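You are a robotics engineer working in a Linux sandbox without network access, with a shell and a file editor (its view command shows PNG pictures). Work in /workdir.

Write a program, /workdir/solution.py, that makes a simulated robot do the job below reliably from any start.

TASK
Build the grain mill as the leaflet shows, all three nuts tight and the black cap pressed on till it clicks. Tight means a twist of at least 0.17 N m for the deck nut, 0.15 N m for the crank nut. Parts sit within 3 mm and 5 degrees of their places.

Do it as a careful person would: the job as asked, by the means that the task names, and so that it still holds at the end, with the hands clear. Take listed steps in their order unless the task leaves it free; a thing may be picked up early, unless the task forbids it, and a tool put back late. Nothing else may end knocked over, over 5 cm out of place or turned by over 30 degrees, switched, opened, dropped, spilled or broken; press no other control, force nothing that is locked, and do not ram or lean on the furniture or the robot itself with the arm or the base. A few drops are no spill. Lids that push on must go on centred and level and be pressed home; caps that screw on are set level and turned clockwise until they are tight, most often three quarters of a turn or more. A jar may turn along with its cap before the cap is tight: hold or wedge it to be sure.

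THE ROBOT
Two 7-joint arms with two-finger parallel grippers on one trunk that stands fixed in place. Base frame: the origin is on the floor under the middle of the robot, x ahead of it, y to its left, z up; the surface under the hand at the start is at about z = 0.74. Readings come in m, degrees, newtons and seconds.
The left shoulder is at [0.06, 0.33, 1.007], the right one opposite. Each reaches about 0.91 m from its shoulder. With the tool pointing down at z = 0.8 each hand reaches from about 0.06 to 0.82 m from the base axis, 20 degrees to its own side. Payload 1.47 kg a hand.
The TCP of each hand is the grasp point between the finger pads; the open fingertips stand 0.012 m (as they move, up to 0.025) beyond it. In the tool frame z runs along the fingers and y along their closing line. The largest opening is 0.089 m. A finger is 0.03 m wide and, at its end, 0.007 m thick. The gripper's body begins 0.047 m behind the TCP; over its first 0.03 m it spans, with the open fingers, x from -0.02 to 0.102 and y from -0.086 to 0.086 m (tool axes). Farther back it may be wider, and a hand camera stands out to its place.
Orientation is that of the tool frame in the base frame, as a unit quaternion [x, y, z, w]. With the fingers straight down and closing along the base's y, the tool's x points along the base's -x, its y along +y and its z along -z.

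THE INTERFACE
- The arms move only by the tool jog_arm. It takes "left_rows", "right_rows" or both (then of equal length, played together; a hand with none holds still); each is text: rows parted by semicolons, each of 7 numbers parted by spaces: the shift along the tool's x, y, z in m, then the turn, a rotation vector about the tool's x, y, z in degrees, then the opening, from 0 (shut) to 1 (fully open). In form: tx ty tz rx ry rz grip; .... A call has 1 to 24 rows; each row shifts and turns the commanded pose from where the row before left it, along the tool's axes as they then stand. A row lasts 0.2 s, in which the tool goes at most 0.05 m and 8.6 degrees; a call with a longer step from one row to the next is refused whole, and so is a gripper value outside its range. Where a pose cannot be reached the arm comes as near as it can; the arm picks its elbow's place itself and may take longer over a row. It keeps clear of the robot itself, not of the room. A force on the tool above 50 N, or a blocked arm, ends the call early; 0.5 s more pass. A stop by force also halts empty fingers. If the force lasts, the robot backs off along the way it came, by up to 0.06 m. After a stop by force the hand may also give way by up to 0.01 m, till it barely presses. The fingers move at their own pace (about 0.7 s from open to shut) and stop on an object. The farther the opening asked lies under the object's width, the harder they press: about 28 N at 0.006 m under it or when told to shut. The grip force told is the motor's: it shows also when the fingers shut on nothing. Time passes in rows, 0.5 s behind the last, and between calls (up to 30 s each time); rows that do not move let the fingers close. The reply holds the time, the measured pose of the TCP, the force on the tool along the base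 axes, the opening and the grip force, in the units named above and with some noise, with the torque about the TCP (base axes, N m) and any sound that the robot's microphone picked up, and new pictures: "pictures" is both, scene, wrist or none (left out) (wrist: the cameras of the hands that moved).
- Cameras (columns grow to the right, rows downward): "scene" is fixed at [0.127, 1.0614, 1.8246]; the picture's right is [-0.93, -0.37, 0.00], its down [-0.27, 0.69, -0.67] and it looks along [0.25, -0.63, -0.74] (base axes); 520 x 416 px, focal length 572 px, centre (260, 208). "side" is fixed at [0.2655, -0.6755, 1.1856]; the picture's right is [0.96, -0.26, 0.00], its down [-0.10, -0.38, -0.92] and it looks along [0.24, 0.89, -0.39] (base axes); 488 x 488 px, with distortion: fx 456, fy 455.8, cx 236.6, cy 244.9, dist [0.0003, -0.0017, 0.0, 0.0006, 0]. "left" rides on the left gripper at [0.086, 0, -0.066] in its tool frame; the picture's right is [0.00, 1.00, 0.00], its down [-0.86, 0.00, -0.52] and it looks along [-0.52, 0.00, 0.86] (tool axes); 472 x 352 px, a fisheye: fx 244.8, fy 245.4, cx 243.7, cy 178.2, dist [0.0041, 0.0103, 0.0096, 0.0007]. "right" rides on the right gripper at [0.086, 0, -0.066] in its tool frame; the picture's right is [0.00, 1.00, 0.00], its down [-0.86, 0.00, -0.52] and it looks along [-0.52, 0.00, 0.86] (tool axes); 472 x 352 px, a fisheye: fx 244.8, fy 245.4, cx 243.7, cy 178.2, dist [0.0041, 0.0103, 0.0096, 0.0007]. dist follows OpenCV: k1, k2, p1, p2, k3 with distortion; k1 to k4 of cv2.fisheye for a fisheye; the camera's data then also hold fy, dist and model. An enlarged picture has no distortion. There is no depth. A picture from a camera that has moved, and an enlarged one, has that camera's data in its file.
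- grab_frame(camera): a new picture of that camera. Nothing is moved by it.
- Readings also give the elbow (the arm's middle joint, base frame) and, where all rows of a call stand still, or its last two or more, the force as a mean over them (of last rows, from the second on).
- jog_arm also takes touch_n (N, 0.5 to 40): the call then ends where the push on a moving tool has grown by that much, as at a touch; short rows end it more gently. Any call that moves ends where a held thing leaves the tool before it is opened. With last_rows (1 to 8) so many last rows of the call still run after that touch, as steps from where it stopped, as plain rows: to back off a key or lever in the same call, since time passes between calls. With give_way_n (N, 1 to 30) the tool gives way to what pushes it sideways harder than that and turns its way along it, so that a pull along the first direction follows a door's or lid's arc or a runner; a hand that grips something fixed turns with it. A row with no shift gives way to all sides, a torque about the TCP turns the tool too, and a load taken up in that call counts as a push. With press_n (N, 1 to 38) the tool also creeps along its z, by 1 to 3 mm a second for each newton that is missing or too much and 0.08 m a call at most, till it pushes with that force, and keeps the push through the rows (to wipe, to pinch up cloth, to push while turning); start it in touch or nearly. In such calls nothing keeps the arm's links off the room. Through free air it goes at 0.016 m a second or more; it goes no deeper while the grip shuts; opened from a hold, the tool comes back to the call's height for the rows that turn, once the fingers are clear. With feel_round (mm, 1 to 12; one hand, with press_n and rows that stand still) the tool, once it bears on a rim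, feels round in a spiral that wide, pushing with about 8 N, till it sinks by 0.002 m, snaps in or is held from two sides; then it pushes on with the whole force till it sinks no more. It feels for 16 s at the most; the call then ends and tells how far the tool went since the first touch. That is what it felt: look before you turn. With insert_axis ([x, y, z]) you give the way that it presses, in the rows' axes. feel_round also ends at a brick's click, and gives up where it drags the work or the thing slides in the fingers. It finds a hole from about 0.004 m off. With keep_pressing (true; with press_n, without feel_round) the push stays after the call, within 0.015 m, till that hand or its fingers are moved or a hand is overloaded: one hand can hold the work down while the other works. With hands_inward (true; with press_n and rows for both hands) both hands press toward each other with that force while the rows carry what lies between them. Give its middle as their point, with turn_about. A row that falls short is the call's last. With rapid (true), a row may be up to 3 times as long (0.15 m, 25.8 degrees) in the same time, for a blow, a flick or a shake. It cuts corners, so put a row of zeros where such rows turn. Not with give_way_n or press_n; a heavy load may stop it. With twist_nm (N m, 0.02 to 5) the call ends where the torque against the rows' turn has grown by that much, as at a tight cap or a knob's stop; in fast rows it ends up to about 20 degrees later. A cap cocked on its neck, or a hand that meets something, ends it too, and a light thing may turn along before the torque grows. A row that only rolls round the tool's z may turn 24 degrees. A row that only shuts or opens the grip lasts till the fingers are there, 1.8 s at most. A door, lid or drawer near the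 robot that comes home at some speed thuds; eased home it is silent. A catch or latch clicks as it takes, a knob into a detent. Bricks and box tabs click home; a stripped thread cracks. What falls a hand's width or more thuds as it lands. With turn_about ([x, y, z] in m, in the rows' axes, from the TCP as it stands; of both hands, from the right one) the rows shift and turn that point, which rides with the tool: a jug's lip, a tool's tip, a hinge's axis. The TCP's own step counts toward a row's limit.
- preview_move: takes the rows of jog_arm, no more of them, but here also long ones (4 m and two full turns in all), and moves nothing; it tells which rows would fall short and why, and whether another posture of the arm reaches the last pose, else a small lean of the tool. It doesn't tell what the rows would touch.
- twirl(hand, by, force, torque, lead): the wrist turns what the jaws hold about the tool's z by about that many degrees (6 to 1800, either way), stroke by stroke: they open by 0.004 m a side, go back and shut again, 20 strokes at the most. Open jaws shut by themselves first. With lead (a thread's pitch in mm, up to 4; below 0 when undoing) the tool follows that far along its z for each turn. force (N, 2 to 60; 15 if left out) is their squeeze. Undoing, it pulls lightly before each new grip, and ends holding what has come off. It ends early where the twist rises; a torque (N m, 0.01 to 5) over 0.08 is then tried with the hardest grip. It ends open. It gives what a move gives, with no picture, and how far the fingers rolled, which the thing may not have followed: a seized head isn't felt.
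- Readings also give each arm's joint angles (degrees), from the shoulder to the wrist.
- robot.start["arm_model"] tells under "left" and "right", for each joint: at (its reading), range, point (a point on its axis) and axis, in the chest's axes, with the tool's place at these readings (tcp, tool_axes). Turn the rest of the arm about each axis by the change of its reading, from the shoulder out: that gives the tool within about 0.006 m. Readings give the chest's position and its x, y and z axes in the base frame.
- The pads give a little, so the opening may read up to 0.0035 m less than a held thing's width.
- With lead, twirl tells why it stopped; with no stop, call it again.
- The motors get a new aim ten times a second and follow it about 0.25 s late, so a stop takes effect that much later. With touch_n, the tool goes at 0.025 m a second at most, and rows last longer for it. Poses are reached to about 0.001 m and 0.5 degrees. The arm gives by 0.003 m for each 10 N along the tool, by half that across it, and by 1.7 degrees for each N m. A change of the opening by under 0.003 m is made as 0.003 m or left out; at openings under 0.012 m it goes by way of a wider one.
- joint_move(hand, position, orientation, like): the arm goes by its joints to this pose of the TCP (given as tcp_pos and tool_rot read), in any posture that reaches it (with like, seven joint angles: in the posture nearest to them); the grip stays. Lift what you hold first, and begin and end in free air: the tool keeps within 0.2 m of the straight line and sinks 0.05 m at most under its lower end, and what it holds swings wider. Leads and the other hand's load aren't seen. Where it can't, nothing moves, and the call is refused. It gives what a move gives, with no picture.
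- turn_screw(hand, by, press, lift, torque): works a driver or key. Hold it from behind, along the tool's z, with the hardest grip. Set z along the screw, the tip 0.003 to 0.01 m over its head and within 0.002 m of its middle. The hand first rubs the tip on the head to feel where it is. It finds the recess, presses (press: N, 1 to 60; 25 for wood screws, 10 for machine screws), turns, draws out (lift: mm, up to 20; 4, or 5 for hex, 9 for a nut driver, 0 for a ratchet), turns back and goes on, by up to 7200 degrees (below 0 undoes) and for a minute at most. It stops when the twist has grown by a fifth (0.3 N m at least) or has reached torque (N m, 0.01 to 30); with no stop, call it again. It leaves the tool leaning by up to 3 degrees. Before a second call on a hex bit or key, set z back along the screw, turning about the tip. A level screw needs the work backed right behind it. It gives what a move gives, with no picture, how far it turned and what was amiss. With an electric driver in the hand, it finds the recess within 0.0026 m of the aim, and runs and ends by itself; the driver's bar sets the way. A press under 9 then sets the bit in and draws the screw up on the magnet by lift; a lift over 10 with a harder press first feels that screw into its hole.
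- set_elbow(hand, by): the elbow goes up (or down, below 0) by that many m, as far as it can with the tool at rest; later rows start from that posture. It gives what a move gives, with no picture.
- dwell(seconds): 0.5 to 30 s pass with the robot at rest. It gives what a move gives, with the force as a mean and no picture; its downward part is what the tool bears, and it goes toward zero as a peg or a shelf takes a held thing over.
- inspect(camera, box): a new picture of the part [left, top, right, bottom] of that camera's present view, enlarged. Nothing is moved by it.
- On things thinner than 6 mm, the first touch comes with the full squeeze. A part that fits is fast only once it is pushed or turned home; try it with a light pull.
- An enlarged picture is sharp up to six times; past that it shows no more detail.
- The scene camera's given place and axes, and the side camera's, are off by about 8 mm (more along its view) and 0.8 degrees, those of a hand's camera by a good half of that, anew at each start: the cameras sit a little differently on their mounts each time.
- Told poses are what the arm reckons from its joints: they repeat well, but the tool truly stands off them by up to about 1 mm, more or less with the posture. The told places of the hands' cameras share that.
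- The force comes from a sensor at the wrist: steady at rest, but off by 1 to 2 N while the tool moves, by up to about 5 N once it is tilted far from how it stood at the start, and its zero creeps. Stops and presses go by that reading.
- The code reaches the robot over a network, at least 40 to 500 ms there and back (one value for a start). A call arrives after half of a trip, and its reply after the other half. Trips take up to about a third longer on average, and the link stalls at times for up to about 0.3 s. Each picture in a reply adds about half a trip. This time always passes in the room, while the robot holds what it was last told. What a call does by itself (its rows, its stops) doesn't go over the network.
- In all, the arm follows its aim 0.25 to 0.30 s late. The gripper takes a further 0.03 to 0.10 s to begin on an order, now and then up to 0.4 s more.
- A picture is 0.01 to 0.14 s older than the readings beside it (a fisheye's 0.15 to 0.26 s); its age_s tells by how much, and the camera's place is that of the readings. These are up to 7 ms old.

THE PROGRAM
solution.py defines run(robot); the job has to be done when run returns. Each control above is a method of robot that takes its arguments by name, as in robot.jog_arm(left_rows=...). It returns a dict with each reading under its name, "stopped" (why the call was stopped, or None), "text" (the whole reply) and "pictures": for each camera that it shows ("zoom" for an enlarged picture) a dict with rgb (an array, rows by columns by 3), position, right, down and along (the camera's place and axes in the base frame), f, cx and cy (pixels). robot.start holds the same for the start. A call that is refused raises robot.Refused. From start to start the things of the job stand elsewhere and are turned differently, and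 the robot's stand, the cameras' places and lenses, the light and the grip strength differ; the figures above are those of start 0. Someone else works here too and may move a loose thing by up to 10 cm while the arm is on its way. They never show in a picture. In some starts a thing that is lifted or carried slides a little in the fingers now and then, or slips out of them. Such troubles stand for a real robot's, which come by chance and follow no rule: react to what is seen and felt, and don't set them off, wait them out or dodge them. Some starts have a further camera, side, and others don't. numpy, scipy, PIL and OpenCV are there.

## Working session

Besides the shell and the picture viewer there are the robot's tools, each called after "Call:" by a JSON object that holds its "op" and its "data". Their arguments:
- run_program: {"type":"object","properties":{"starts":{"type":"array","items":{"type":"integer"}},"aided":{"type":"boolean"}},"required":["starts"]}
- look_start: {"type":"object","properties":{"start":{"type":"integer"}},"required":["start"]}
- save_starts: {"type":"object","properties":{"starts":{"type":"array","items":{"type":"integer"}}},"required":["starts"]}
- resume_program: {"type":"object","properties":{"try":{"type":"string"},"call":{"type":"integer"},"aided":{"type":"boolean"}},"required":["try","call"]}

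Start 0 reads:
clock: 0.0
left_tcp_pos: [0.4053, 0.2235, 1.0813]
left_tool_rot: [0.0, 1.0, 0.0, 0.001]
left_contact_force: [0.0, 0.0, 0.0]
left_ft_torque: [0.0, 0.0, 0.0]
left_gripper_width: 0.0887
left_gripper_force: 0.1
left_joint angles: [84.0, -39.2, -46.7, 118.8, -27.5, 90.4, -135.5]
left_elbow: [0.0819, 0.4911, 1.2572]
right_tcp_pos: [0.4458, -0.1244, 1.054]
right_tool_rot: [0.0, 1.0, 0.0, 0.0]
right_contact_force: [0.0, 0.0, 0.0]
right_ft_torque: [0.0, 0.0, 0.0]
right_gripper_width: 0.0887
right_gripper_force: 0.0
right_joint angles: [45.2, -8.6, -15.8, 111.6, -2.4, 76.7, -149.9]
right_elbow: [0.0751, -0.3361, 1.3038]
chest position: [-0.0, -0.0, 1.0071]
chest axes: [[1.0, 0.0, 0.0], [0.0, 1.0, 0.0], [0.0, 0.0, 1.0]]
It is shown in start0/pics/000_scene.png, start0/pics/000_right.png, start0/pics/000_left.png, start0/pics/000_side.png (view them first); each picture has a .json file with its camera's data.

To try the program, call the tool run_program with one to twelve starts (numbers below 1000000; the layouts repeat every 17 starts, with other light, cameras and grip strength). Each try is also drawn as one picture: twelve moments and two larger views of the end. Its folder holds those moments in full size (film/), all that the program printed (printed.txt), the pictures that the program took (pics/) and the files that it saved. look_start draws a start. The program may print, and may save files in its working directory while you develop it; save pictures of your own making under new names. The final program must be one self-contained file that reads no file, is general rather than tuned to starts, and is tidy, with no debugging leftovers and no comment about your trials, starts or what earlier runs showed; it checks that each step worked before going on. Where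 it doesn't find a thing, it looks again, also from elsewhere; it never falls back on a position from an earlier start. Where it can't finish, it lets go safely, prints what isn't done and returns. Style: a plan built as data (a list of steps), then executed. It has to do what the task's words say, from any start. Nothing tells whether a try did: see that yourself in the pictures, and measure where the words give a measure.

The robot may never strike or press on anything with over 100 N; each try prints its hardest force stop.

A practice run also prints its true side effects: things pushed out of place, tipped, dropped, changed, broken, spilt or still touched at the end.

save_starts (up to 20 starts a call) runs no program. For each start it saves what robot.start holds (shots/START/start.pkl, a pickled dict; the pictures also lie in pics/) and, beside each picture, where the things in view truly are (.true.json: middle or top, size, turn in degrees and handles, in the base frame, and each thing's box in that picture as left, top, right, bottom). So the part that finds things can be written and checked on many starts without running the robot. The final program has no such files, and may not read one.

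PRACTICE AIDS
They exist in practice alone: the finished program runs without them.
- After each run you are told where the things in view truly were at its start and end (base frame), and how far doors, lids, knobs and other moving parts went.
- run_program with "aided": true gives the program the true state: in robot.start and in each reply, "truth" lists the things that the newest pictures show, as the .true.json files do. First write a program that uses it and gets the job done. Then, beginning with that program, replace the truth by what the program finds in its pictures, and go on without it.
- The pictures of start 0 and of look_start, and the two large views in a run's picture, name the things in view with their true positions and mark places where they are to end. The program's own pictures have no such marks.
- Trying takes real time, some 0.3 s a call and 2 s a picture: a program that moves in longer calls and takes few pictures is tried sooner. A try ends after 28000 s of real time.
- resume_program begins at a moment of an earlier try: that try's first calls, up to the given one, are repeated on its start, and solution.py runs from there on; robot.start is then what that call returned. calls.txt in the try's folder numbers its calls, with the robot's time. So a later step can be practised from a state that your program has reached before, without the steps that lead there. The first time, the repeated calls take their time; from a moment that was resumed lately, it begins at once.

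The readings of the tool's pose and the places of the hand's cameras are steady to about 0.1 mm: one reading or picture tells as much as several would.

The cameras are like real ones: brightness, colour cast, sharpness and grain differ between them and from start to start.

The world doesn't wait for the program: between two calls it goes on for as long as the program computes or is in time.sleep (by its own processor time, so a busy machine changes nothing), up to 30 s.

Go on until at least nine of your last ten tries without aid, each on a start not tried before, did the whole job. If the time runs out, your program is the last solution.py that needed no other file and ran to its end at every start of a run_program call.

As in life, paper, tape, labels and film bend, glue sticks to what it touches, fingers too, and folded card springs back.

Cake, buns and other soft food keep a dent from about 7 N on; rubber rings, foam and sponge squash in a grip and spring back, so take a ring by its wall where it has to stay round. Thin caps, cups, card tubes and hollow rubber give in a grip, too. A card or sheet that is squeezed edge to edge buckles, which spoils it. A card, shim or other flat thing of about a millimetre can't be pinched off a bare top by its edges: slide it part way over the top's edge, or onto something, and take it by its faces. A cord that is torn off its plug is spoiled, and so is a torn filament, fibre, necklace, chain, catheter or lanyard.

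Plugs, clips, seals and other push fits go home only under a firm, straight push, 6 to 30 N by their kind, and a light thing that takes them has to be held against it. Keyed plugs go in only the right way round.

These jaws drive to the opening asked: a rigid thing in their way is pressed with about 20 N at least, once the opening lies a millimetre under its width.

```bash
cd /workdir && ls -laR . | head -50 && cat start0/pics/*.json; nproc; free -g; python3 -c "import cv2, scipy, numpy; print(cv2.__version__, scipy.__version__, numpy.__version__)"
```

```text
.:
total 16
drwxr-xr-x  4 agent agent 4096 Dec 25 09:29 .
drwxr-xr-x 22 root  root  4096 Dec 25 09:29 ..
drwxr-xr-x  2 agent agent 4096 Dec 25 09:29 pics
drwxr-xr-x  3 agent agent 4096 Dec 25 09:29 start0

./pics:
total 8
drwxr-xr-x 2 agent agent 4096 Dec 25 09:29 .
drwxr-xr-x 4 agent agent 4096 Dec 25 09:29 ..

./start0:
total 12
drwxr-xr-x 3 agent agent 4096 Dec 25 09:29 .
drwxr-xr-x 4 agent agent 4096 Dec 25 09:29 ..
drwxr-xr-x 2 agent agent 4096 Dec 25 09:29 pics

./start0/pics:
total 1228
drwxr-xr-x 2 agent agent   4096 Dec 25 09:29 .
drwxr-xr-x 3 agent agent   4096 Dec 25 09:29 ..
-rw-r--r-- 1 agent agent    267 Jan  1  1970 000_left.json
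-rw-r--r-- 1 agent agent 269300 Jan  1  1970 000_left.png
-rw-r--r-- 1 agent agent    272 Jan  1  1970 000_right.json
-rw-r--r-- 1 agent agent 266018 Jan  1  1970 000_right.png
-rw-r--r-- 1 agent agent    197 Jan  1  1970 000_scene.json
-rw-r--r-- 1 agent agent 317501 Jan  1  1970 000_scene.png
-rw-r--r-- 1 agent agent    272 Jan  1  1970 000_side.json
-rw-r--r-- 1 agent agent 375681 Jan  1  1970 000_side.png
{"position": [0.3183, 0.2239, 1.147], "right": [0.0003, 1.0, 0.0003], "down": [0.855, -0.0004, 0.5187], "along": [0.5187, 0.0001, -0.855], "f": 244.8, "cx": 243.7, "cy": 178.2, "fy": 245.4, "dist": [0.0041, 0.0103, 0.0096, 0.0007], "model": "fisheye", "age_s": 0.165}{"position": [0.3584, -0.1257, 1.1207], "right": [0.0007, 1.0, 0.0001], "down": [0.8559, -0.0007, 0.5172], "along": [0.5172, -0.0003, -0.8559], "f": 244.8, "cx": 243.7, "cy": 178.2, "fy": 245.4, "dist": [0.0041, 0.0103, 0.0096, 0.0007], "model": "fisheye", "age_s": 0.228}{"position": [0.127, 1.0614, 1.8246], "right": [-0.9286, -0.3712, 0.0], "down": [-0.274, 0.6854, -0.6746], "along": [0.2504, -0.6264, -0.7382], "f": 571.5, "cx": 260.0, "cy": 208.0, "age_s": 0.038}{"position": [0.2655, -0.6755, 1.1856], "right": [0.9648, -0.2629, 0.0], "down": [-0.1033, -0.379, -0.9196], "along": [0.2418, 0.8873, -0.3928], "f": 456.0, "cx": 236.6, "cy": 244.9, "fy": 455.8, "dist": [0.0003, -0.0017, 0.0, 0.0006, 0], "model": "radial", "age_s": 0.05}2
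               total        used        free      shared  buff/cache   available
Mem:               3           0           3           0           0           3
Swap:              0           0           0
4.12.0 1.16.1 2.3.5
```

View /workdir/start0/pics/000_scene.png

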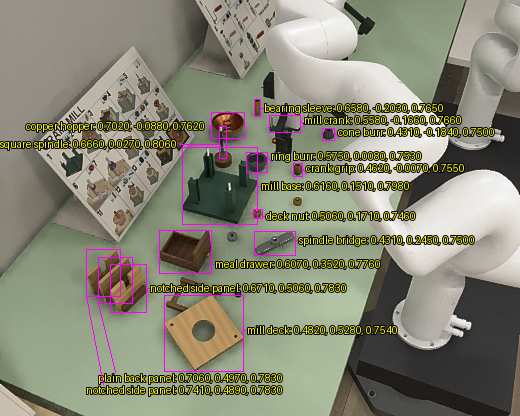

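View /workdir/start0/pics/000_right.png

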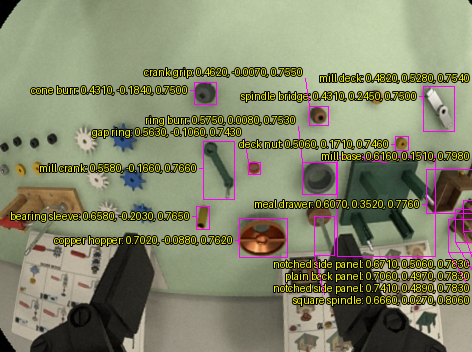

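View /workdir/start0/pics/000_left.png

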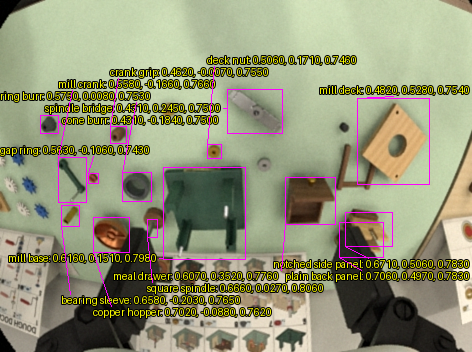

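View /workdir/start0/pics/000_side.png

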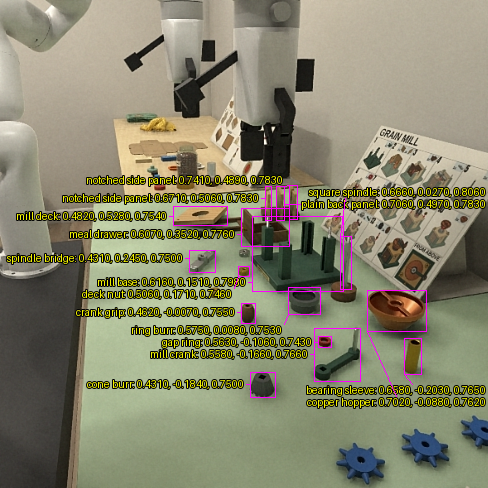

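Call:
{"op": "save_starts", "data": {"starts": [0,1,2,3,4,5,6,7,8,9,10,11,12,13,14,15,16]}}

```text
shots/0: start.pkl, pics/000_scene.true.json, pics/000_right.true.json, pics/000_left.true.json, pics/000_side.true.json
shots/1: start.pkl, pics/000_scene.true.json, pics/000_right.true.json, pics/000_left.true.json, pics/000_side.true.json
shots/2: start.pkl, pics/000_scene.true.json, pics/000_right.true.json, pics/000_left.true.json, pics/000_side.true.json
shots/3: start.pkl, pics/000_scene.true.json, pics/000_right.true.json, pics/000_left.true.json, pics/000_side.true.json
shots/4: start.pkl, pics/000_scene.true.json, pics/000_right.true.json, pics/000_left.true.json, pics/000_side.true.json
shots/5: start.pkl, pics/000_scene.true.json, pics/000_right.true.json, pics/000_left.true.json, pics/000_side.true.json
shots/6: start.pkl, pics/000_scene.true.json, pics/000_right.true.json, pics/000_left.true.json, pics/000_side.true.json
shots/7: start.pkl, pics/000_scene.true.json, pics/000_right.true.json, pics/000_left.true.json, pics/000_side.true.json
shots/8: start.pkl, pics/000_scene.true.json, pics/000_right.true.json, pics/000_left.true.json, pics/000_side.true.json
shots/9: start.pkl, pics/000_scene.true.json, pics/000_right.true.json, pics/000_left.true.json, pics/000_side.true.json
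shots/10: start.pkl, pics/000_scene.true.json, pics/000_right.true.json, pics/000_left.true.json, pics/000_side.true.json
shots/11: start.pkl, pics/000_scene.true.json, pics/000_right.true.json, pics/000_left.true.json, pics/000_side.true.json
shots/12: start.pkl, pics/000_scene.true.json, pics/000_right.true.json, pics/000_left.true.json, pics/000_side.true.json
shots/13: start.pkl, pics/000_scene.true.json, pics/000_right.true.json, pics/000_left.true.json, pics/000_side.true.json
shots/14: start.pkl, pics/000_scene.true.json, pics/000_right.true.json, pics/000_left.true.json, pics/000_side.true.json
shots/15: start.pkl, pics/000_scene.true.json, pics/000_right.true.json, pics/000_left.true.json, pics/000_side.true.json
shots/16: start.pkl, pics/000_scene.true.json, pics/000_right.true.json, pics/000_left.true.json, pics/000_side.true.json
```

```bash
cd /workdir && ls shots/0 shots/0/pics; python3 -c "
import json,pickle
t=json.load(open('shots/0/pics/000_scene.true.json'))
print(type(t))
for x in (t if isinstance(t,list) else t.items()): print(x)
s=pickle.load(open('shots/0/start.pkl','rb'))
for k,v in s.items():
    if k=='pictures':
        for c,p in v.items(): print(c,{a:(b.shape if hasattr(b,'shape') and b.size>10 else b) for a,b in p.items()})
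    else: print(k,v)
"
```

```text
shots/0:
pics
start.pkl

shots/0/pics:
000_left.json
000_left.png
000_left.true.json
000_right.json
000_right.png
000_right.true.json
000_scene.json
000_scene.png
000_scene.true.json
000_side.json
000_side.png
000_side.true.json
<class 'dict'>
('time_s', 0.0)
('things', [{'name': 'mill base', 'centre': [0.616, 0.151, 0.798], 'size': [0.15, 0.15, 0.117], 'yaw': -87.0, 'tilt': 0, 'foot_top_z': [0.74, 0.857], 'box': [182, 147, 257, 224]}, {'name': 'notched side panel', 'centre': [0.671, 0.506, 0.783], 'size': [0.086, 0.008, 0.074], 'yaw': -103.0, 'tilt': 0, 'foot_top_z': [0.746, 0.82], 'box': [110, 264, 146, 312]}, {'name': 'plain back panel', 'centre': [0.706, 0.497, 0.783], 'size': [0.086, 0.008, 0.074], 'yaw': -103.0, 'tilt': 0, 'foot_top_z': [0.746, 0.82], 'box': [98, 257, 132, 303]}, {'name': 'notched side panel', 'centre': [0.741, 0.489, 0.783], 'size': [0.086, 0.008, 0.074], 'yaw': -103.0, 'tilt': 0, 'foot_top_z': [0.746, 0.82], 'box': [86, 249, 120, 296]}, {'name': 'meal drawer', 'centre': [0.607, 0.352, 0.776], 'size': [0.074, 0.113, 0.072], 'yaw': -90.0, 'tilt': 0, 'foot_top_z': [0.74, 0.812], 'box': [159, 230, 211, 273]}, {'name': 'spindle bridge', 'centre': [0.431, 0.245, 0.75], 'size': [0.104, 0.022, 0.02], 'yaw': 53.0, 'tilt': 0, 'foot_top_z': [0.74, 0.76], 'box': [254, 231, 295, 255]}, {'name': 'square spindle', 'centre': [0.666, 0.027, 0.806], 'size': [0.016, 0.016, 0.122], 'yaw': -73.0, 'tilt': 0, 'foot_top_z': [0.745, 0.867], 'box': [219, 126, 226, 158]}, {'name': 'gap ring', 'centre': [0.563, -0.106, 0.743], 'size': [0.021, 0.02, 0.007], 'yaw': 7.0, 'tilt': 0, 'foot_top_z': [0.74, 0.747]}, {'name': 'cone burr', 'centre': [0.431, -0.184, 0.75], 'size': [0.034, 0.034, 0.021], 'yaw': 45.0, 'tilt': 0, 'foot_top_z': [0.74, 0.761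], 'box': [322, 128, 334, 140]}, {'name': 'bearing sleeve', 'centre': [0.658, -0.203, 0.765], 'size': [0.018, 0.017, 0.05], 'yaw': -119.0, 'tilt': 0, 'foot_top_z': [0.74, 0.79], 'box': [254, 99, 260, 116]}, {'name': 'mill deck', 'centre': [0.482, 0.528, 0.754], 'size': [0.12, 0.12, 0.012], 'yaw': 148.0, 'tilt': 8, 'foot_top_z': [0.74, 0.769], 'box': [164, 295, 243, 371]}, {'name': 'ring burr', 'centre': [0.575, 0.008, 0.753], 'size': [0.058, 0.058, 0.027], 'yaw': 25.0, 'tilt': 0, 'foot_top_z': [0.74, 0.767], 'box': [246, 152, 267, 172]}, {'name': 'copper hopper', 'centre': [0.702, -0.088, 0.762], 'size': [0.094, 0.094, 0.044], 'yaw': -90.0, 'tilt': 0, 'foot_top_z': [0.74, 0.784], 'box': [211, 112, 244, 138]}, {'name': 'mill crank', 'centre': [0.558, -0.166, 0.766], 'size': [0.092, 0.022, 0.052], 'yaw': 24.0, 'tilt': 0, 'foot_top_z': [0.74, 0.792], 'box': [269, 115, 300, 132]}, {'name': 'crank grip', 'centre': [0.462, -0.007, 0.755], 'size': [0.025, 0.024, 0.03], 'yaw': -6.0, 'tilt': 0, 'foot_top_z': [0.74, 0.77], 'box': [293, 163, 302, 176]}, {'name': 'deck nut', 'centre': [0.506, 0.171, 0.746], 'size': [0.023, 0.022, 0.012], 'yaw': -40.0, 'tilt': 0, 'foot_top_z': [0.74, 0.752], 'box': [253, 209, 262, 218]}])
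stopped None
text clock: 0.0
left_tcp_pos: [0.4053, 0.2235, 1.0813]
left_tool_rot: [0.0, 1.0, 0.0, 0.001]
left_contact_force: [0.0, 0.0, 0.0]
left_ft_torque: [0.0, 0.0, 0.0]
left_gripper_width: 0.0887
left_gripper_force: 0.1
left_joint angles: [84.0, -39.2, -46.7, 118.8, -27.5, 90.4, -135.5]
left_elbow: [0.0819, 0.4911, 1.2572]
right_tcp_pos: [0.4458, -0.1244, 1.054]
right_tool_rot: [0.0, 1.0, 0.0, 0.0]
right_contact_force: [0.0, 0.0, 0.0]
right_ft_torque: [0.0, 0.0, 0.0]
right_gripper_width: 0.0887
right_gripper_force: 0.0
right_joint angles: [45.2, -8.6, -15.8, 111.6, -2.4, 76.7, -149.9]
right_elbow: [0.0751, -0.3361, 1.3038]
chest position: [-0.0, -0.0, 1.0071]
chest axes: [[1.0, 0.0, 0.0], [0.0, 1.0, 0.0], [0.0, 0.0, 1.0]]
clock 0.0
left_tcp_pos [0.4053, 0.2235, 1.0813]
left_tool_rot [0.0, 1.0, 0.0, 0.001]
left_contact_force [0.0, 0.0, 0.0]
left_ft_torque [0.0, 0.0, 0.0]
left_gripper_width 0.0887
left_gripper_force 0.1
left_joint angles [84.0, -39.2, -46.7, 118.8, -27.5, 90.4, -135.5]
left_elbow [0.0819, 0.4911, 1.2572]
right_tcp_pos [0.4458, -0.1244, 1.054]
right_tool_rot [0.0, 1.0, 0.0, 0.0]
right_contact_force [0.0, 0.0, 0.0]
right_ft_torque [0.0, 0.0, 0.0]
right_gripper_width 0.0887
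right_gripper_force 0.0
right_joint angles [45.2, -8.6, -15.8, 111.6, -2.4, 76.7, -149.9]
right_elbow [0.0751, -0.3361, 1.3038]
chest position [-0.0, -0.0, 1.0071]
chest axes [[1.0, 0.0, 0.0], [0.0, 1.0, 0.0], [0.0, 0.0, 1.0]]
scene {'position': array([0.127 , 1.0614, 1.8246]), 'right': array([-0.9286, -0.3712,  0.    ]), 'down': array([-0.274 ,  0.6854, -0.6746]), 'along': array([ 0.2504, -0.6264, -0.7382]), 'f': 571.5, 'cx': 260.0, 'cy': 208.0, 'age_s': 0.038, 'rgb': (416, 520, 3)}
right {'position': array([ 0.3584, -0.1257,  1.1207]), 'right': array([7.e-04, 1.e+00, 1.e-04]), 'down': array([ 8.559e-01, -7.000e-04,  5.172e-01]), 'along': array([ 5.172e-01, -3.000e-04, -8.559e-01]), 'f': 244.8, 'cx': 243.7, 'cy': 178.2, 'fy': 245.4, 'dist': array([0.0041, 0.0103, 0.0096, 0.0007]), 'model': 'fisheye', 'age_s': 0.228, 'rgb': (352, 472, 3)}
left {'position': array([0.3183, 0.2239, 1.147 ]), 'right': array([3.e-04, 1.e+00, 3.e-04]), 'down': array([ 8.550e-01, -4.000e-04,  5.187e-01]), 'along': array([ 5.187e-01,  1.000e-04, -8.550e-01]), 'f': 244.8, 'cx': 243.7, 'cy': 178.2, 'fy': 245.4, 'dist': array([0.0041, 0.0103, 0.0096, 0.0007]), 'model': 'fisheye', 'age_s': 0.165, 'rgb': (352, 472, 3)}
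side {'position': array([ 0.2655, -0.6755,  1.1856]), 'right': array([ 0.9648, -0.2629,  0.    ]), 'down': array([-0.1033, -0.379 , -0.9196]), 'along': array([ 0.2418,  0.8873, -0.3928]), 'f': 456.0, 'cx': 236.6, 'cy': 244.9, 'fy': 455.8, 'dist': array([ 0.0003, -0.0017,  0.    ,  0.0006,  0.    ]), 'model': 'radial', 'age_s': 0.05, 'rgb': (488, 488, 3)}
arm_model {'left': {'at': [84.03, -39.24, -46.66, 118.8, -27.46, 90.37, -135.54], 'range': [[-175.0, 175.0], [-116.0, 118.0], [-175.0, 175.0], [-3.0, 181.0], [-175.0, 175.0], [-95.0, 178.0], [-175.0, 175.0]], 'point': [[0.06, 0.33, 0.0], [0.06, 0.33, 0.0], [0.0407, 0.5143, 0.2269], [0.0816, 0.4905, 0.2497], [0.3507, 0.2766, 0.3211], [0.3507, 0.2766, 0.3211], [0.4052, 0.2234, 0.2241]], 'axis': [[0.0, 0.0, -1.0], [0.9946, 0.104, 0.0], [0.0658, -0.6291, -0.7745], [0.624, 0.6316, -0.46], [-0.714, 0.7001, -0.0074], [0.7001, 0.7141, 0.0013], [-0.0015, -0.0003, 1.0]], 'slides': [False, False, False, False, False, False, False], 'tcp': [0.4054, 0.2234, 0.0743], 'tool_axes': [[-1.0, -0.0004, -0.0015], [-0.0004, 1.0, 0.0003], [0.0015, 0.0003, -1.0]]}, 'right': {'at': [45.17, -8.56, -15.82, 111.56, -2.38, 76.71, -149.92], 'range': [[-175.0, 175.0], [-116.0, 118.0], [-175.0, 175.0], [-3.0, 181.0], [-175.0, 175.0], [-95.0, 178.0], [-175.0, 175.0]], 'point': [[0.06, -0.33, 0.0], [0.06, -0.33, 0.0], [0.0292, -0.3609, 0.2897], [0.0746, -0.3356, 0.2973], [0.3801, -0.1625, 0.2938], [0.3801, -0.1625, 0.2938], [0.4459, -0.1244, 0.1968]], 'axis': [[0.0, 0.0, 1.0], [-0.7092, 0.705, 0.0], [-0.105, -0.1056, 0.9889], [-0.4922, 0.8695, 0.0406], [0.8422, 0.4875, -0.2301], [-0.5009, 0.8655, 0.0002], [-0.0003, 0.0, -1.0]], 'slides': [False, False, False, False, False, False, False], 'tcp': [0.4458, -0.1244, 0.047], 'tool_axes': [[-1.0, 0.0004, 0.0003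], [0.0004, 1.0, 0.0], [-0.0003, 0.0, -1.0]]}}
```

```bash
cd /workdir && cat > montage.py <<'EOF'
import sys, cv2, numpy as np
def montage(ims, cols, size=None):
    if size is None:
        h=max(i.shape[0] for i in ims); w=max(i.shape[1] for i in ims)
    else: w,h=size
    rows=(len(ims)+cols-1)//cols
    out=np.zeros((rows*h,cols*w,3),np.uint8)
    for k,i in enumerate(ims):
        s=min(w/i.shape[1],h/i.shape[0])
        if abs(s-1)>1e-3: i=cv2.resize(i,(int(i.shape[1]*s),int(i.shape[0]*s)),interpolation=cv2.INTER_AREA if s<1 else cv2.INTER_CUBIC)
        r,c=divmod(k,cols); out[r*h:r*h+i.shape[0],c*w:c*w+i.shape[1]]=i
    return out
if __name__=='__main__':
    out=sys.argv[1]; cols=int(sys.argv[2]); sz=sys.argv[3]
    size=None if sz=='-' else tuple(map(int,sz.split('x')))
    cv2.imwrite(out,montage([cv2.imread(f) for f in sys.argv[4:]],cols,size))
EOF
mkdir -p v; python3 montage.py v/m.png 3 - shots/{0,1,2,3,4,5,6,7,8}/pics/000_scene.png;  python3 montage.py v/m2.png 3 - shots/{9,10,11,12,13,14,15,16}/pics/000_scene.png
```

```text
(no output)
```

View /workdir/v/m.png

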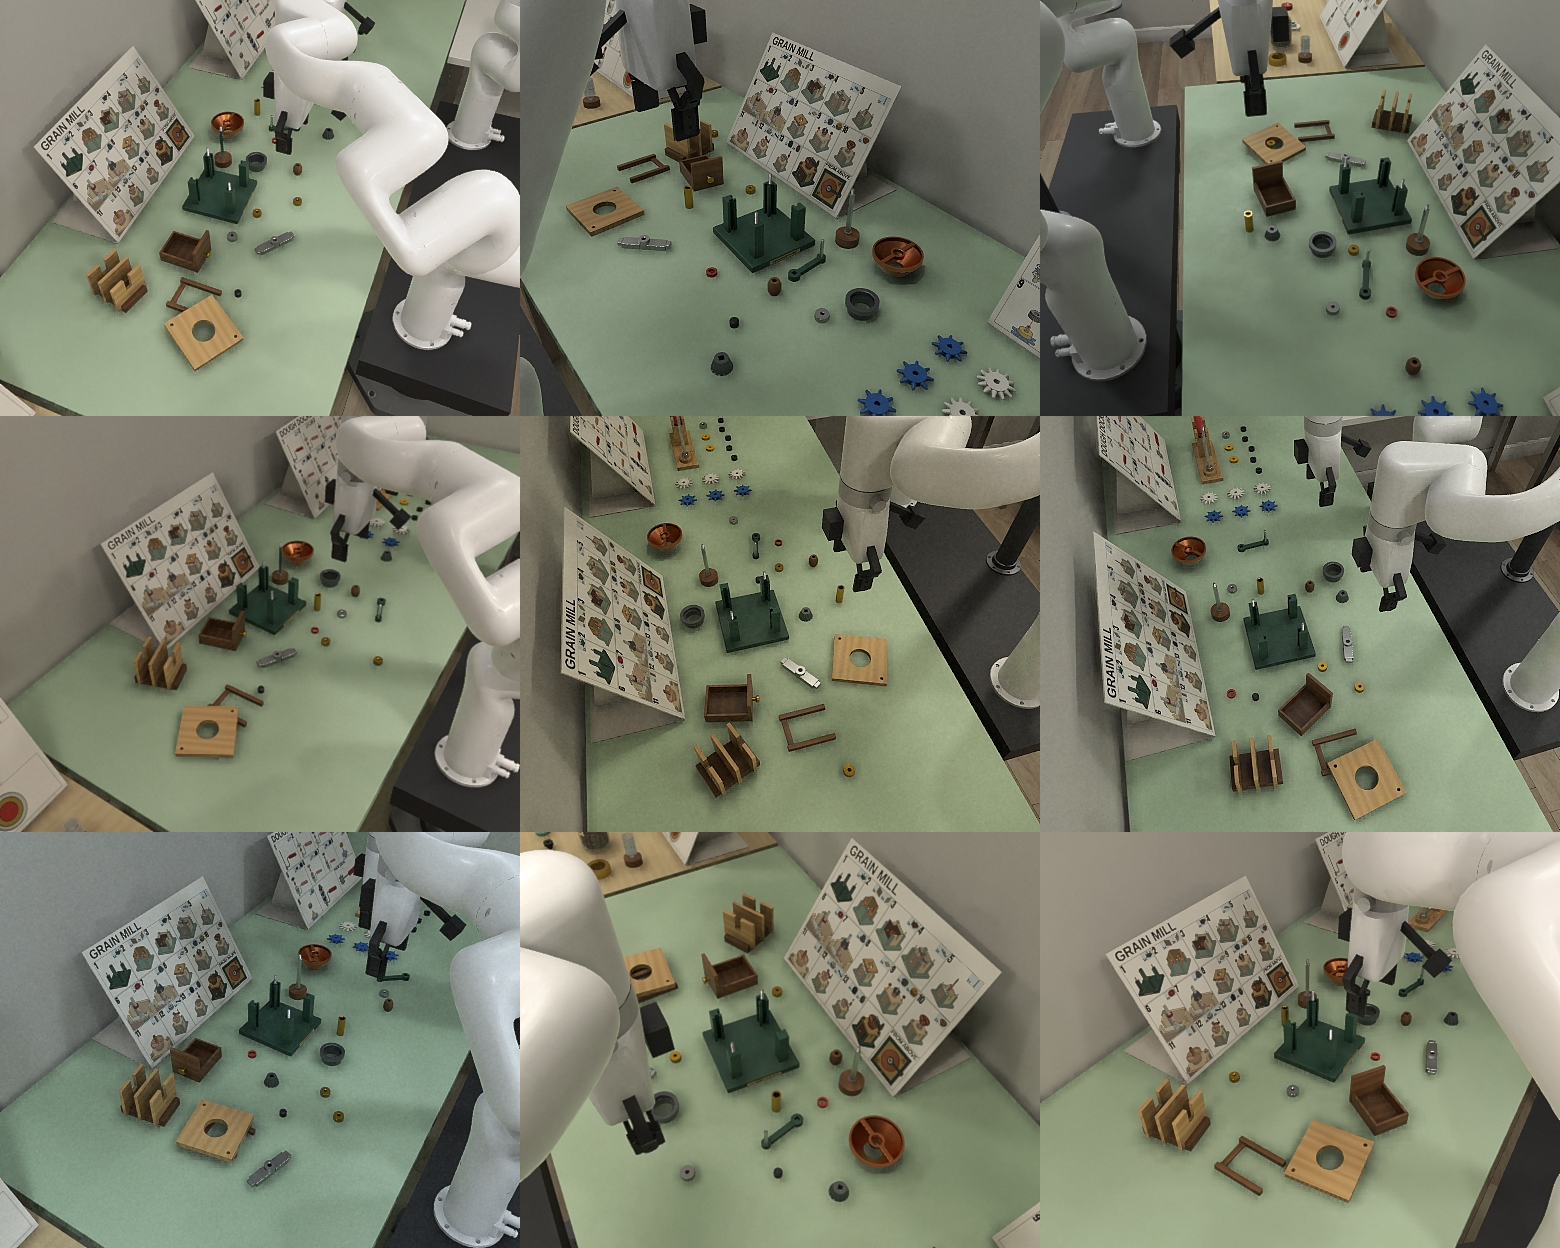

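View /workdir/v/m2.png

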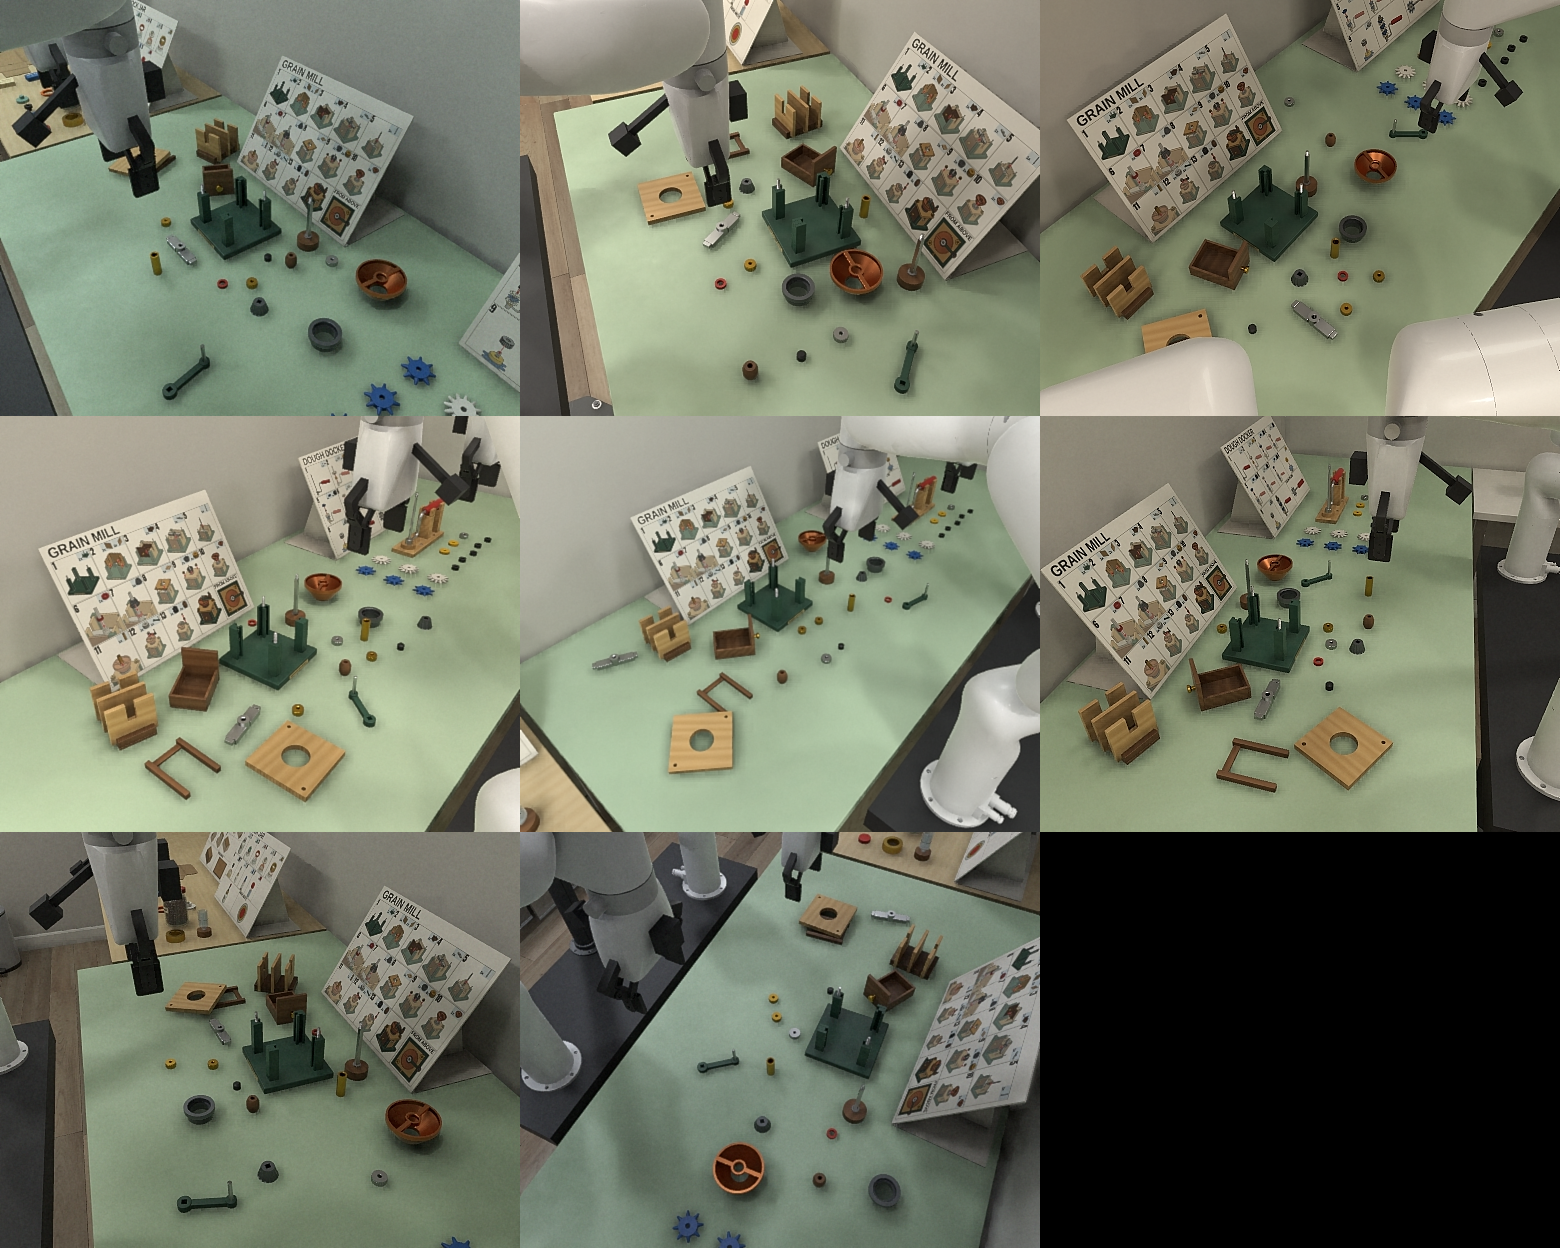

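```bash
cd /workdir && python3 -c "
import json,pickle,glob
import numpy as np
for s in range(17):
    d={}
    for f in glob.glob(f'shots/{s}/pics/*.true.json'):
        for t in json.load(open(f))['things']:
            d[(t['name'],tuple(t['centre']))]=t
    st=pickle.load(open(f'shots/{s}/start.pkl','rb'))
    print('START',s,list(st['pictures']),st['left_tcp_pos'],st['right_tcp_pos'], st['arm_model']['left']['point'][0],st['chest position'])
    print('; '.join(f\"{t['name'].split()[0][:4]+' '+t['name'].split()[-1][:5]} {t['centre'][0]:.2f},{t['centre'][1]:.2f}\"+(f\",y{t['yaw']:.0f}\" if t['name'] in('mill base','plain back panel','mill deck','meal drawer') else '')+(f\",z{t['foot_top_z'][0]}\" if t['name'] in('mill base','mill deck') else '')+(f\",T{t['tilt']}\" if t['tilt'] else '') for k,t in sorted(d.items())))
"
cat > solution.py <<'EOF'
import numpy as np
def run(robot):
    r=robot.inspect(camera='scene',box=[190,20,400,230])
    r=robot.inspect(camera='scene',box=[230,30,320,120])
    r=robot.inspect(camera='scene',box=[300,45,390,135])
    r=robot.inspect(camera='scene',box=[200,90,290,180])
    r=robot.inspect(camera='scene',box=[270,120,360,210])
    print(r['text'])
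    print({k:(v.shape if k=='rgb' else v) for k,v in r['pictures']['zoom'].items()})
EOF
```

```text
START 0 ['scene', 'right', 'left', 'side'] [0.4053, 0.2235, 1.0813] [0.4458, -0.1244, 1.054] [0.06, 0.33, 0.0] [-0.0, -0.0, 1.0071]
bear sleev 0.66,-0.20; cone burr 0.43,-0.18; copp hoppe 0.70,-0.09; cran grip 0.46,-0.01; deck nut 0.51,0.17; gap ring 0.56,-0.11; meal drawe 0.61,0.35,y-90; mill base 0.62,0.15,y-87,z0.74; mill crank 0.56,-0.17; mill deck 0.48,0.53,y148,z0.74,T8; notc panel 0.67,0.51; notc panel 0.74,0.49; plai panel 0.71,0.50,y-103; ring burr 0.57,0.01; spin bridg 0.43,0.24; squa spind 0.67,0.03
START 1 ['scene', 'right', 'left', 'side'] [0.368, 0.1331, 1.1411] [0.3599, -0.1537, 1.1335] [0.06, 0.33, 0.0] [0.0, 0.0, 1.0071]
bear sleev 0.55,0.16; cone burr 0.36,-0.24; copp hoppe 0.75,-0.26; cran grip 0.53,-0.16; deck nut 0.69,0.12; gap ring 0.47,-0.05; meal drawe 0.63,0.24,y-11; mill base 0.60,-0.03,y-4,z0.74; mill crank 0.62,-0.15; mill deck 0.39,0.25,y2,z0.74; notc panel 0.64,0.36; notc panel 0.71,0.37; plai panel 0.67,0.36,y-80; ring burr 0.62,-0.29; spin bridg 0.41,0.09; squa spind 0.74,-0.14
START 2 ['scene', 'right', 'left', 'side'] [0.3656, 0.1382, 1.097] [0.3547, -0.1656, 1.1311] [0.06, 0.33, 0.0] [-0.0001, 0.0001, 1.0069]
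bear sleev 0.33,-0.08; cone burr 0.38,-0.11; copp hoppe 0.68,-0.30; cran grip 0.57,-0.46; deck nut 0.54,-0.18; gap ring 0.57,-0.34; meal drawe 0.40,0.01,y-169; mill base 0.61,-0.06,y-86,z0.74; mill crank 0.55,-0.26; mill deck 0.42,0.20,y31,z0.74,T8; notc panel 0.73,0.28; notc panel 0.80,0.25; plai panel 0.77,0.26,y-116; ring burr 0.48,-0.17; spin bridg 0.59,0.12; squa spind 0.68,-0.19
START 3 ['scene', 'right', 'left', 'side'] [0.4023, 0.2294, 1.0927] [0.4402, -0.1422, 1.0507] [0.06, 0.33, 0.0] [-0.0, 0.0001, 1.0069]
bear sleev 0.55,0.06; cone burr 0.48,-0.26; copp hoppe 0.70,-0.10; cran grip 0.48,-0.05; deck nut 0.33,0.16; gap ring 0.51,0.14; meal drawe 0.69,0.28,y-75; mill base 0.66,0.13,y-94,z0.74; mill crank 0.40,-0.02; mill deck 0.55,0.55,y29,z0.74,T5; notc panel 0.71,0.46; notc panel 0.78,0.48; plai panel 0.74,0.47,y-72; ring burr 0.57,-0.06; spin bridg 0.54,0.28; squa spind 0.70,0.00
START 4 ['scene', 'right', 'left', 'side'] [0.4293, 0.1735, 1.0603] [0.4306, -0.2624, 1.1344] [0.06, 0.33, 0.0] [0.0002, -0.0002, 1.0069]
bear sleev 0.36,0.00; cone burr 0.46,0.03; copp hoppe 0.75,-0.31; cran grip 0.39,-0.13; deck nut 0.49,0.42; gap ring 0.45,-0.24; meal drawe 0.68,0.22,y-104; mill base 0.59,0.01,y0,z0.74; mill crank 0.52,-0.24; mill deck 0.38,0.18,y-112,z0.74; notc panel 0.68,0.33; notc panel 0.74,0.36; plai panel 0.71,0.34,y-68; ring burr 0.72,-0.03; spin bridg 0.52,0.18; squa spind 0.66,-0.15
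START 5 ['scene', 'right', 'left', 'side'] [0.4279, 0.1769, 1.0585] [0.4414, -0.1397, 1.0378] [0.06, 0.33, 0.0] [-0.0001, 0.0001, 1.0069]
bear sleev 0.60,-0.12; cone burr 0.40,-0.04; copp hoppe 0.76,-0.28; cran grip 0.47,-0.09; deck nut 0.45,0.22; gap ring 0.73,0.16; meal drawe 0.58,0.24,y-60; mill base 0.59,0.04,y-91,z0.74; mill crank 0.58,-0.29; mill deck 0.51,0.43,y-80,z0.74,T8; notc panel 0.68,0.35; notc panel 0.76,0.34; plai panel 0.72,0.35,y-97; ring burr 0.40,-0.12; spin bridg 0.43,0.10; squa spind 0.72,-0.07
START 6 ['scene', 'right', 'left', 'side'] [0.3298, 0.2108, 1.1397] [0.457, -0.0739, 1.0447] [0.06, 0.33, 0.0] [0.0003, -0.0, 1.0069]
bear sleev 0.47,-0.00; cone burr 0.54,0.23; copp hoppe 0.66,-0.23; cran grip 0.41,-0.15; deck nut 0.42,0.20; gap ring 0.62,0.18; meal drawe 0.71,0.28,y-177; mill base 0.61,0.06,y-92,z0.74; mill crank 0.45,-0.29; mill deck 0.56,0.42,y101,z0.752; notc panel 0.68,0.42; notc panel 0.75,0.43; plai panel 0.72,0.43,y-81; ring burr 0.45,0.09; spin bridg 0.42,0.43; squa spind 0.64,-0.09
START 7 ['scene', 'right', 'left', 'side'] [0.3485, 0.6078, 1.0927] [0.3472, -0.1809, 1.1112] [0.06, 0.33, 0.0] [0.0001, 0.0, 1.0073]
bear sleev 0.58,-0.07; cone burr 0.59,-0.26; copp hoppe 0.69,-0.23; cran grip 0.73,-0.04; deck nut 0.45,0.12; gap ring 0.66,-0.11; meal drawe 0.63,0.26,y-91; mill base 0.59,0.06,y-5,z0.74; mill crank 0.56,-0.12; mill deck 0.47,0.35,y84,z0.752; notc panel 0.71,0.35; notc panel 0.77,0.39; plai panel 0.74,0.37,y-64; ring burr 0.39,0.01; spin bridg 0.37,0.14; squa spind 0.72,-0.10
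START 8 ['scene', 'right', 'left', 'side'] [0.4358, 0.1543, 1.0395] [0.4132, -0.2086, 1.0863] [0.06, 0.33, 0.0] [-0.0001, -0.0002, 1.007]
bear sleev 0.72,-0.00; cone burr 0.40,-0.23; copp hoppe 0.70,-0.23; cran grip 0.48,-0.16; deck nut 0.70,0.20; gap ring 0.49,-0.02; meal drawe 0.42,0.12,y58; mill base 0.60,0.03,y-87,z0.74; mill crank 0.53,-0.30; mill deck 0.43,0.28,y-172,z0.74,T7; notc panel 0.67,0.36; notc panel 0.74,0.37; plai panel 0.71,0.37,y-80; ring burr 0.57,-0.12; spin bridg 0.38,-0.08; squa spind 0.72,-0.10
START 9 ['scene', 'right', 'left', 'side'] [0.3613, 0.1507, 1.1055] [0.3588, -0.157, 1.1111] [0.06, 0.33, 0.0] [0.0001, -0.0, 1.007]
bear sleev 0.42,0.02; cone burr 0.54,-0.18; copp hoppe 0.74,-0.28; cran grip 0.66,-0.12; deck nut 0.51,0.15; gap ring 0.51,-0.09; meal drawe 0.68,0.21,y-27; mill base 0.62,0.04,y-91,z0.74; mill crank 0.36,-0.23; mill deck 0.56,0.42,y27,z0.74,T7; notc panel 0.73,0.34; notc panel 0.80,0.36; plai panel 0.77,0.35,y-75; ring burr 0.59,-0.30; spin bridg 0.49,0.05; squa spind 0.72,-0.09
START 10 ['scene', 'right', 'left', 'side'] [0.3602, 0.1537, 1.1247] [0.446, -0.1237, 1.06] [0.06, 0.33, 0.0] [0.0001, -0.0, 1.0069]
bear sleev 0.79,-0.01; cone burr 0.59,0.16; copp hoppe 0.68,-0.16; cran grip 0.45,-0.25; deck nut 0.52,-0.05; gap ring 0.46,-0.07; meal drawe 0.74,0.16,y23; mill base 0.67,-0.01,y-90,z0.74; mill crank 0.68,-0.34; mill deck 0.43,0.19,y178,z0.74; notc panel 0.75,0.32; notc panel 0.82,0.33; plai panel 0.79,0.33,y-82; ring burr 0.58,-0.14; spin bridg 0.50,0.06; squa spind 0.78,-0.19
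START 11 ['scene', 'right', 'left', 'side'] [0.2906, 0.6573, 1.1228] [0.3877, -0.0564, 1.0824] [0.06, 0.33, 0.0] [-0.0, 0.0, 1.0069]
bear sleev 0.47,0.10; cone burr 0.49,0.19; copp hoppe 0.53,-0.12; cran grip 0.67,-0.14; deck nut 0.38,0.19; gap ring 0.43,0.14; meal drawe 0.62,0.27,y-72; mill base 0.63,0.12,y-179,z0.74; mill crank 0.54,-0.28; mill deck 0.56,0.45,y-123,z0.752; notc panel 0.70,0.43; notc panel 0.78,0.44; plai panel 0.74,0.44,y-88; ring burr 0.47,0.04; spin bridg 0.41,0.25; squa spind 0.62,0.00
START 12 ['scene', 'right', 'left', 'side'] [0.3789, 0.0989, 1.1179] [0.3466, -0.1812, 1.1189] [0.06, 0.33, 0.0] [-0.0, 0.0001, 1.007]
bear sleev 0.51,-0.16; cone burr 0.43,-0.29; copp hoppe 0.68,-0.25; cran grip 0.47,-0.03; deck nut 0.48,0.13; gap ring 0.74,-0.04; meal drawe 0.67,0.21,y30; mill base 0.62,0.04,y-85,z0.74; mill crank 0.39,0.05; mill deck 0.41,0.22,y-88,z0.74; notc panel 0.66,0.36; notc panel 0.73,0.34; plai panel 0.69,0.35,y-106; ring burr 0.53,-0.22; spin bridg 0.53,0.22; squa spind 0.67,-0.12
START 13 ['scene', 'right', 'left', 'side'] [0.3982, 0.2355, 1.0861] [0.3663, -0.1387, 1.0943] [0.06, 0.33, 0.0] [0.0001, 0.0001, 1.007]
bear sleev 0.50,0.02; cone burr 0.56,-0.12; copp hoppe 0.78,-0.15; cran grip 0.47,0.34; deck nut 0.55,0.18; gap ring 0.45,-0.08; meal drawe 0.63,0.33,y-39; mill base 0.66,0.15,y-89,z0.74; mill crank 0.38,-0.12; mill deck 0.48,0.57,y-134,z0.74,T6; notc panel 0.73,0.44; notc panel 0.80,0.44; plai panel 0.77,0.44,y-97; ring burr 0.56,-0.19; spin bridg 0.81,0.56; squa spind 0.64,-0.05
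START 14 ['scene', 'right', 'left', 'side'] [0.3849, 0.2572, 1.0809] [0.3751, -0.111, 1.1398] [0.06, 0.33, 0.0] [-0.0001, -0.0001, 1.0071]
bear sleev 0.44,-0.11; cone burr 0.43,0.11; copp hoppe 0.70,-0.13; cran grip 0.42,0.03; deck nut 0.51,0.06; gap ring 0.50,0.18; meal drawe 0.67,0.32,y127; mill base 0.62,0.15,y-92,z0.74; mill crank 0.58,-0.14; mill deck 0.41,0.38,y-28,z0.74; notc panel 0.75,0.47; notc panel 0.81,0.45; plai panel 0.78,0.46,y-110; ring burr 0.62,-0.02; spin bridg 0.57,0.31; squa spind 0.71,0.01
START 15 ['scene', 'right', 'left', 'side'] [0.4128, 0.2091, 1.0685] [0.378, -0.1012, 1.115] [0.06, 0.33, 0.0] [-0.0002, -0.0001, 1.0071]
bear sleev 0.71,-0.02; cone burr 0.52,-0.16; copp hoppe 0.78,-0.17; cran grip 0.54,-0.01; deck nut 0.50,0.14; gap ring 0.75,0.18; meal drawe 0.72,0.29,y-2; mill base 0.65,0.10,y-90,z0.74; mill crank 0.41,-0.19; mill deck 0.52,0.41,y143,z0.74,T7; notc panel 0.71,0.44; notc panel 0.77,0.40; plai panel 0.74,0.42,y-123; ring burr 0.44,0.01; spin bridg 0.54,0.26; squa spind 0.77,0.02
START 16 ['scene', 'right', 'left', 'side'] [0.4476, 0.1178, 1.0478] [0.3824, -0.2597, 1.1278] [0.06, 0.33, 0.0] [0.0001, 0.0001, 1.0069]
bear sleev 0.50,-0.14; cone burr 0.54,-0.26; copp hoppe 0.54,-0.36; cran grip 0.68,-0.31; deck nut 0.42,0.04; gap ring 0.67,-0.21; meal drawe 0.66,0.17,y-30; mill base 0.62,0.01,y-88,z0.74; mill crank 0.39,-0.17; mill deck 0.43,0.35,y88,z0.752; notc panel 0.65,0.30; notc panel 0.72,0.30; plai panel 0.69,0.30,y-95; ring burr 0.80,-0.28; spin bridg 0.59,0.43; squa spind 0.69,-0.15
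```

Call:
{"op": "run_program", "data": {"starts": [1]}}

```text
start 1: the program ran to its end; ended at 1 s after 5 calls; force stops 0; side effects: none; picture: runs/002_start1/film.png
truly, at the start (base frame, m): mill base middle [0.605, -0.032, 0.798], turned -4.0 degrees; notched side panel middle [0.637, 0.358, 0.783], turned -80.0 degrees; plain back panel middle [0.673, 0.364, 0.783], turned -80.0 degrees; notched side panel middle [0.708, 0.37, 0.783], turned -80.0 degrees; meal drawer middle [0.63, 0.237, 0.776], turned -11.0 degrees; spindle bridge middle [0.407, 0.094, 0.75], turned 137.0 degrees; square spindle middle [0.737, -0.138, 0.806], turned -73.0 degrees; gap ring middle [0.468, -0.053, 0.743], turned 95.0 degrees; cone burr middle [0.365, -0.241, 0.75], turned 157.0 degrees; bearing sleeve middle [0.548, 0.159, 0.765], turned -174.0 degrees; mill deck middle [0.394, 0.248, 0.746], turned 2.0 degrees; ring burr middle [0.62, -0.29, 0.753], turned 9.0 degrees; copper hopper middle [0.748, -0.255, 0.762], turned -180.0 degrees; mill crank middle [0.618, -0.153, 0.766], turned 4.0 degrees; crank grip middle [0.529, -0.164, 0.755], turned 8.0 degrees; deck nut middle [0.689, 0.125, 0.746], turned 89.0 degrees
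truly, at the end (base frame, m): mill base middle [0.605, -0.032, 0.798], turned -4.0 degrees; notched side panel middle [0.637, 0.358, 0.783], turned -80.0 degrees; plain back panel middle [0.673, 0.364, 0.783], turned -80.0 degrees; notched side panel middle [0.708, 0.37, 0.783], turned -80.0 degrees; meal drawer middle [0.63, 0.237, 0.776], turned -11.0 degrees; spindle bridge middle [0.407, 0.094, 0.75], turned 137.0 degrees; square spindle middle [0.737, -0.138, 0.806], turned -73.0 degrees; gap ring middle [0.468, -0.053, 0.743], turned 95.0 degrees; cone burr middle [0.365, -0.241, 0.75], turned 157.0 degrees; bearing sleeve middle [0.548, 0.159, 0.765], turned -174.0 degrees; mill deck middle [0.394, 0.248, 0.746], turned 2.0 degrees; ring burr middle [0.62, -0.29, 0.753], turned 9.0 degrees; copper hopper middle [0.748, -0.255, 0.762], turned -180.0 degrees; mill crank middle [0.618, -0.153, 0.766], turned 4.0 degrees; crank grip middle [0.529, -0.164, 0.755], turned 8.0 degrees; deck nut middle [0.689, 0.125, 0.746], turned 89.0 degrees
4.62 times; it has an f, cx and cy of its own
{'position': array([ 0.0869, -0.7012,  1.4189]), 'right': array([ 0.7809, -0.6246,  0.    ]), 'down': array([-0.3572, -0.4466, -0.8204]), 'along': array([ 0.5124,  0.6406, -0.5719]), 'f': 2478.5, 'cx': 5.8, 'cy': 406.8, 'age_s': 0.079, 'rgb': (416, 520, 3)}
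```

```bash
cd /workdir && ls -R runs | head -60; cat runs/002_start1/calls.txt; cat runs/002_start1/printed.txt | head -20; python3 montage.py v/m.png 3 - runs/002_start1/pics/*zoom*.png
```

```text
runs:
002_start1

runs/002_start1:
calls.txt
film
film.png
pics
printed.txt
solution.py

runs/002_start1/film:
00_0s.png
01_0s.png
02_0s.png
03_0s.png
04_0s.png
05_0s.png
06_1s.png
07_1s.png
08_1s.png
09_1s.png
10_1s.png
11_1s.png

runs/002_start1/pics:
000_left.json
000_left.png
000_right.json
000_right.png
000_scene.json
000_scene.png
000_side.json
000_side.png
001_zoom.json
001_zoom.png
002_zoom.json
002_zoom.png
003_zoom.json
003_zoom.png
004_zoom.json
004_zoom.png
005_zoom.json
005_zoom.png
1 0.1 s inspect
2 0.2 s inspect
3 0.3 s inspect
4 0.4 s inspect
5 0.5 s inspect
4.62 times; it has an f, cx and cy of its own
{'position': array([ 0.0869, -0.7012,  1.4189]), 'right': array([ 0.7809, -0.6246,  0.    ]), 'down': array([-0.3572, -0.4466, -0.8204]), 'along': array([ 0.5124,  0.6406, -0.5719]), 'f': 2478.5, 'cx': 5.8, 'cy': 406.8, 'age_s': 0.079, 'rgb': (416, 520, 3)}
```

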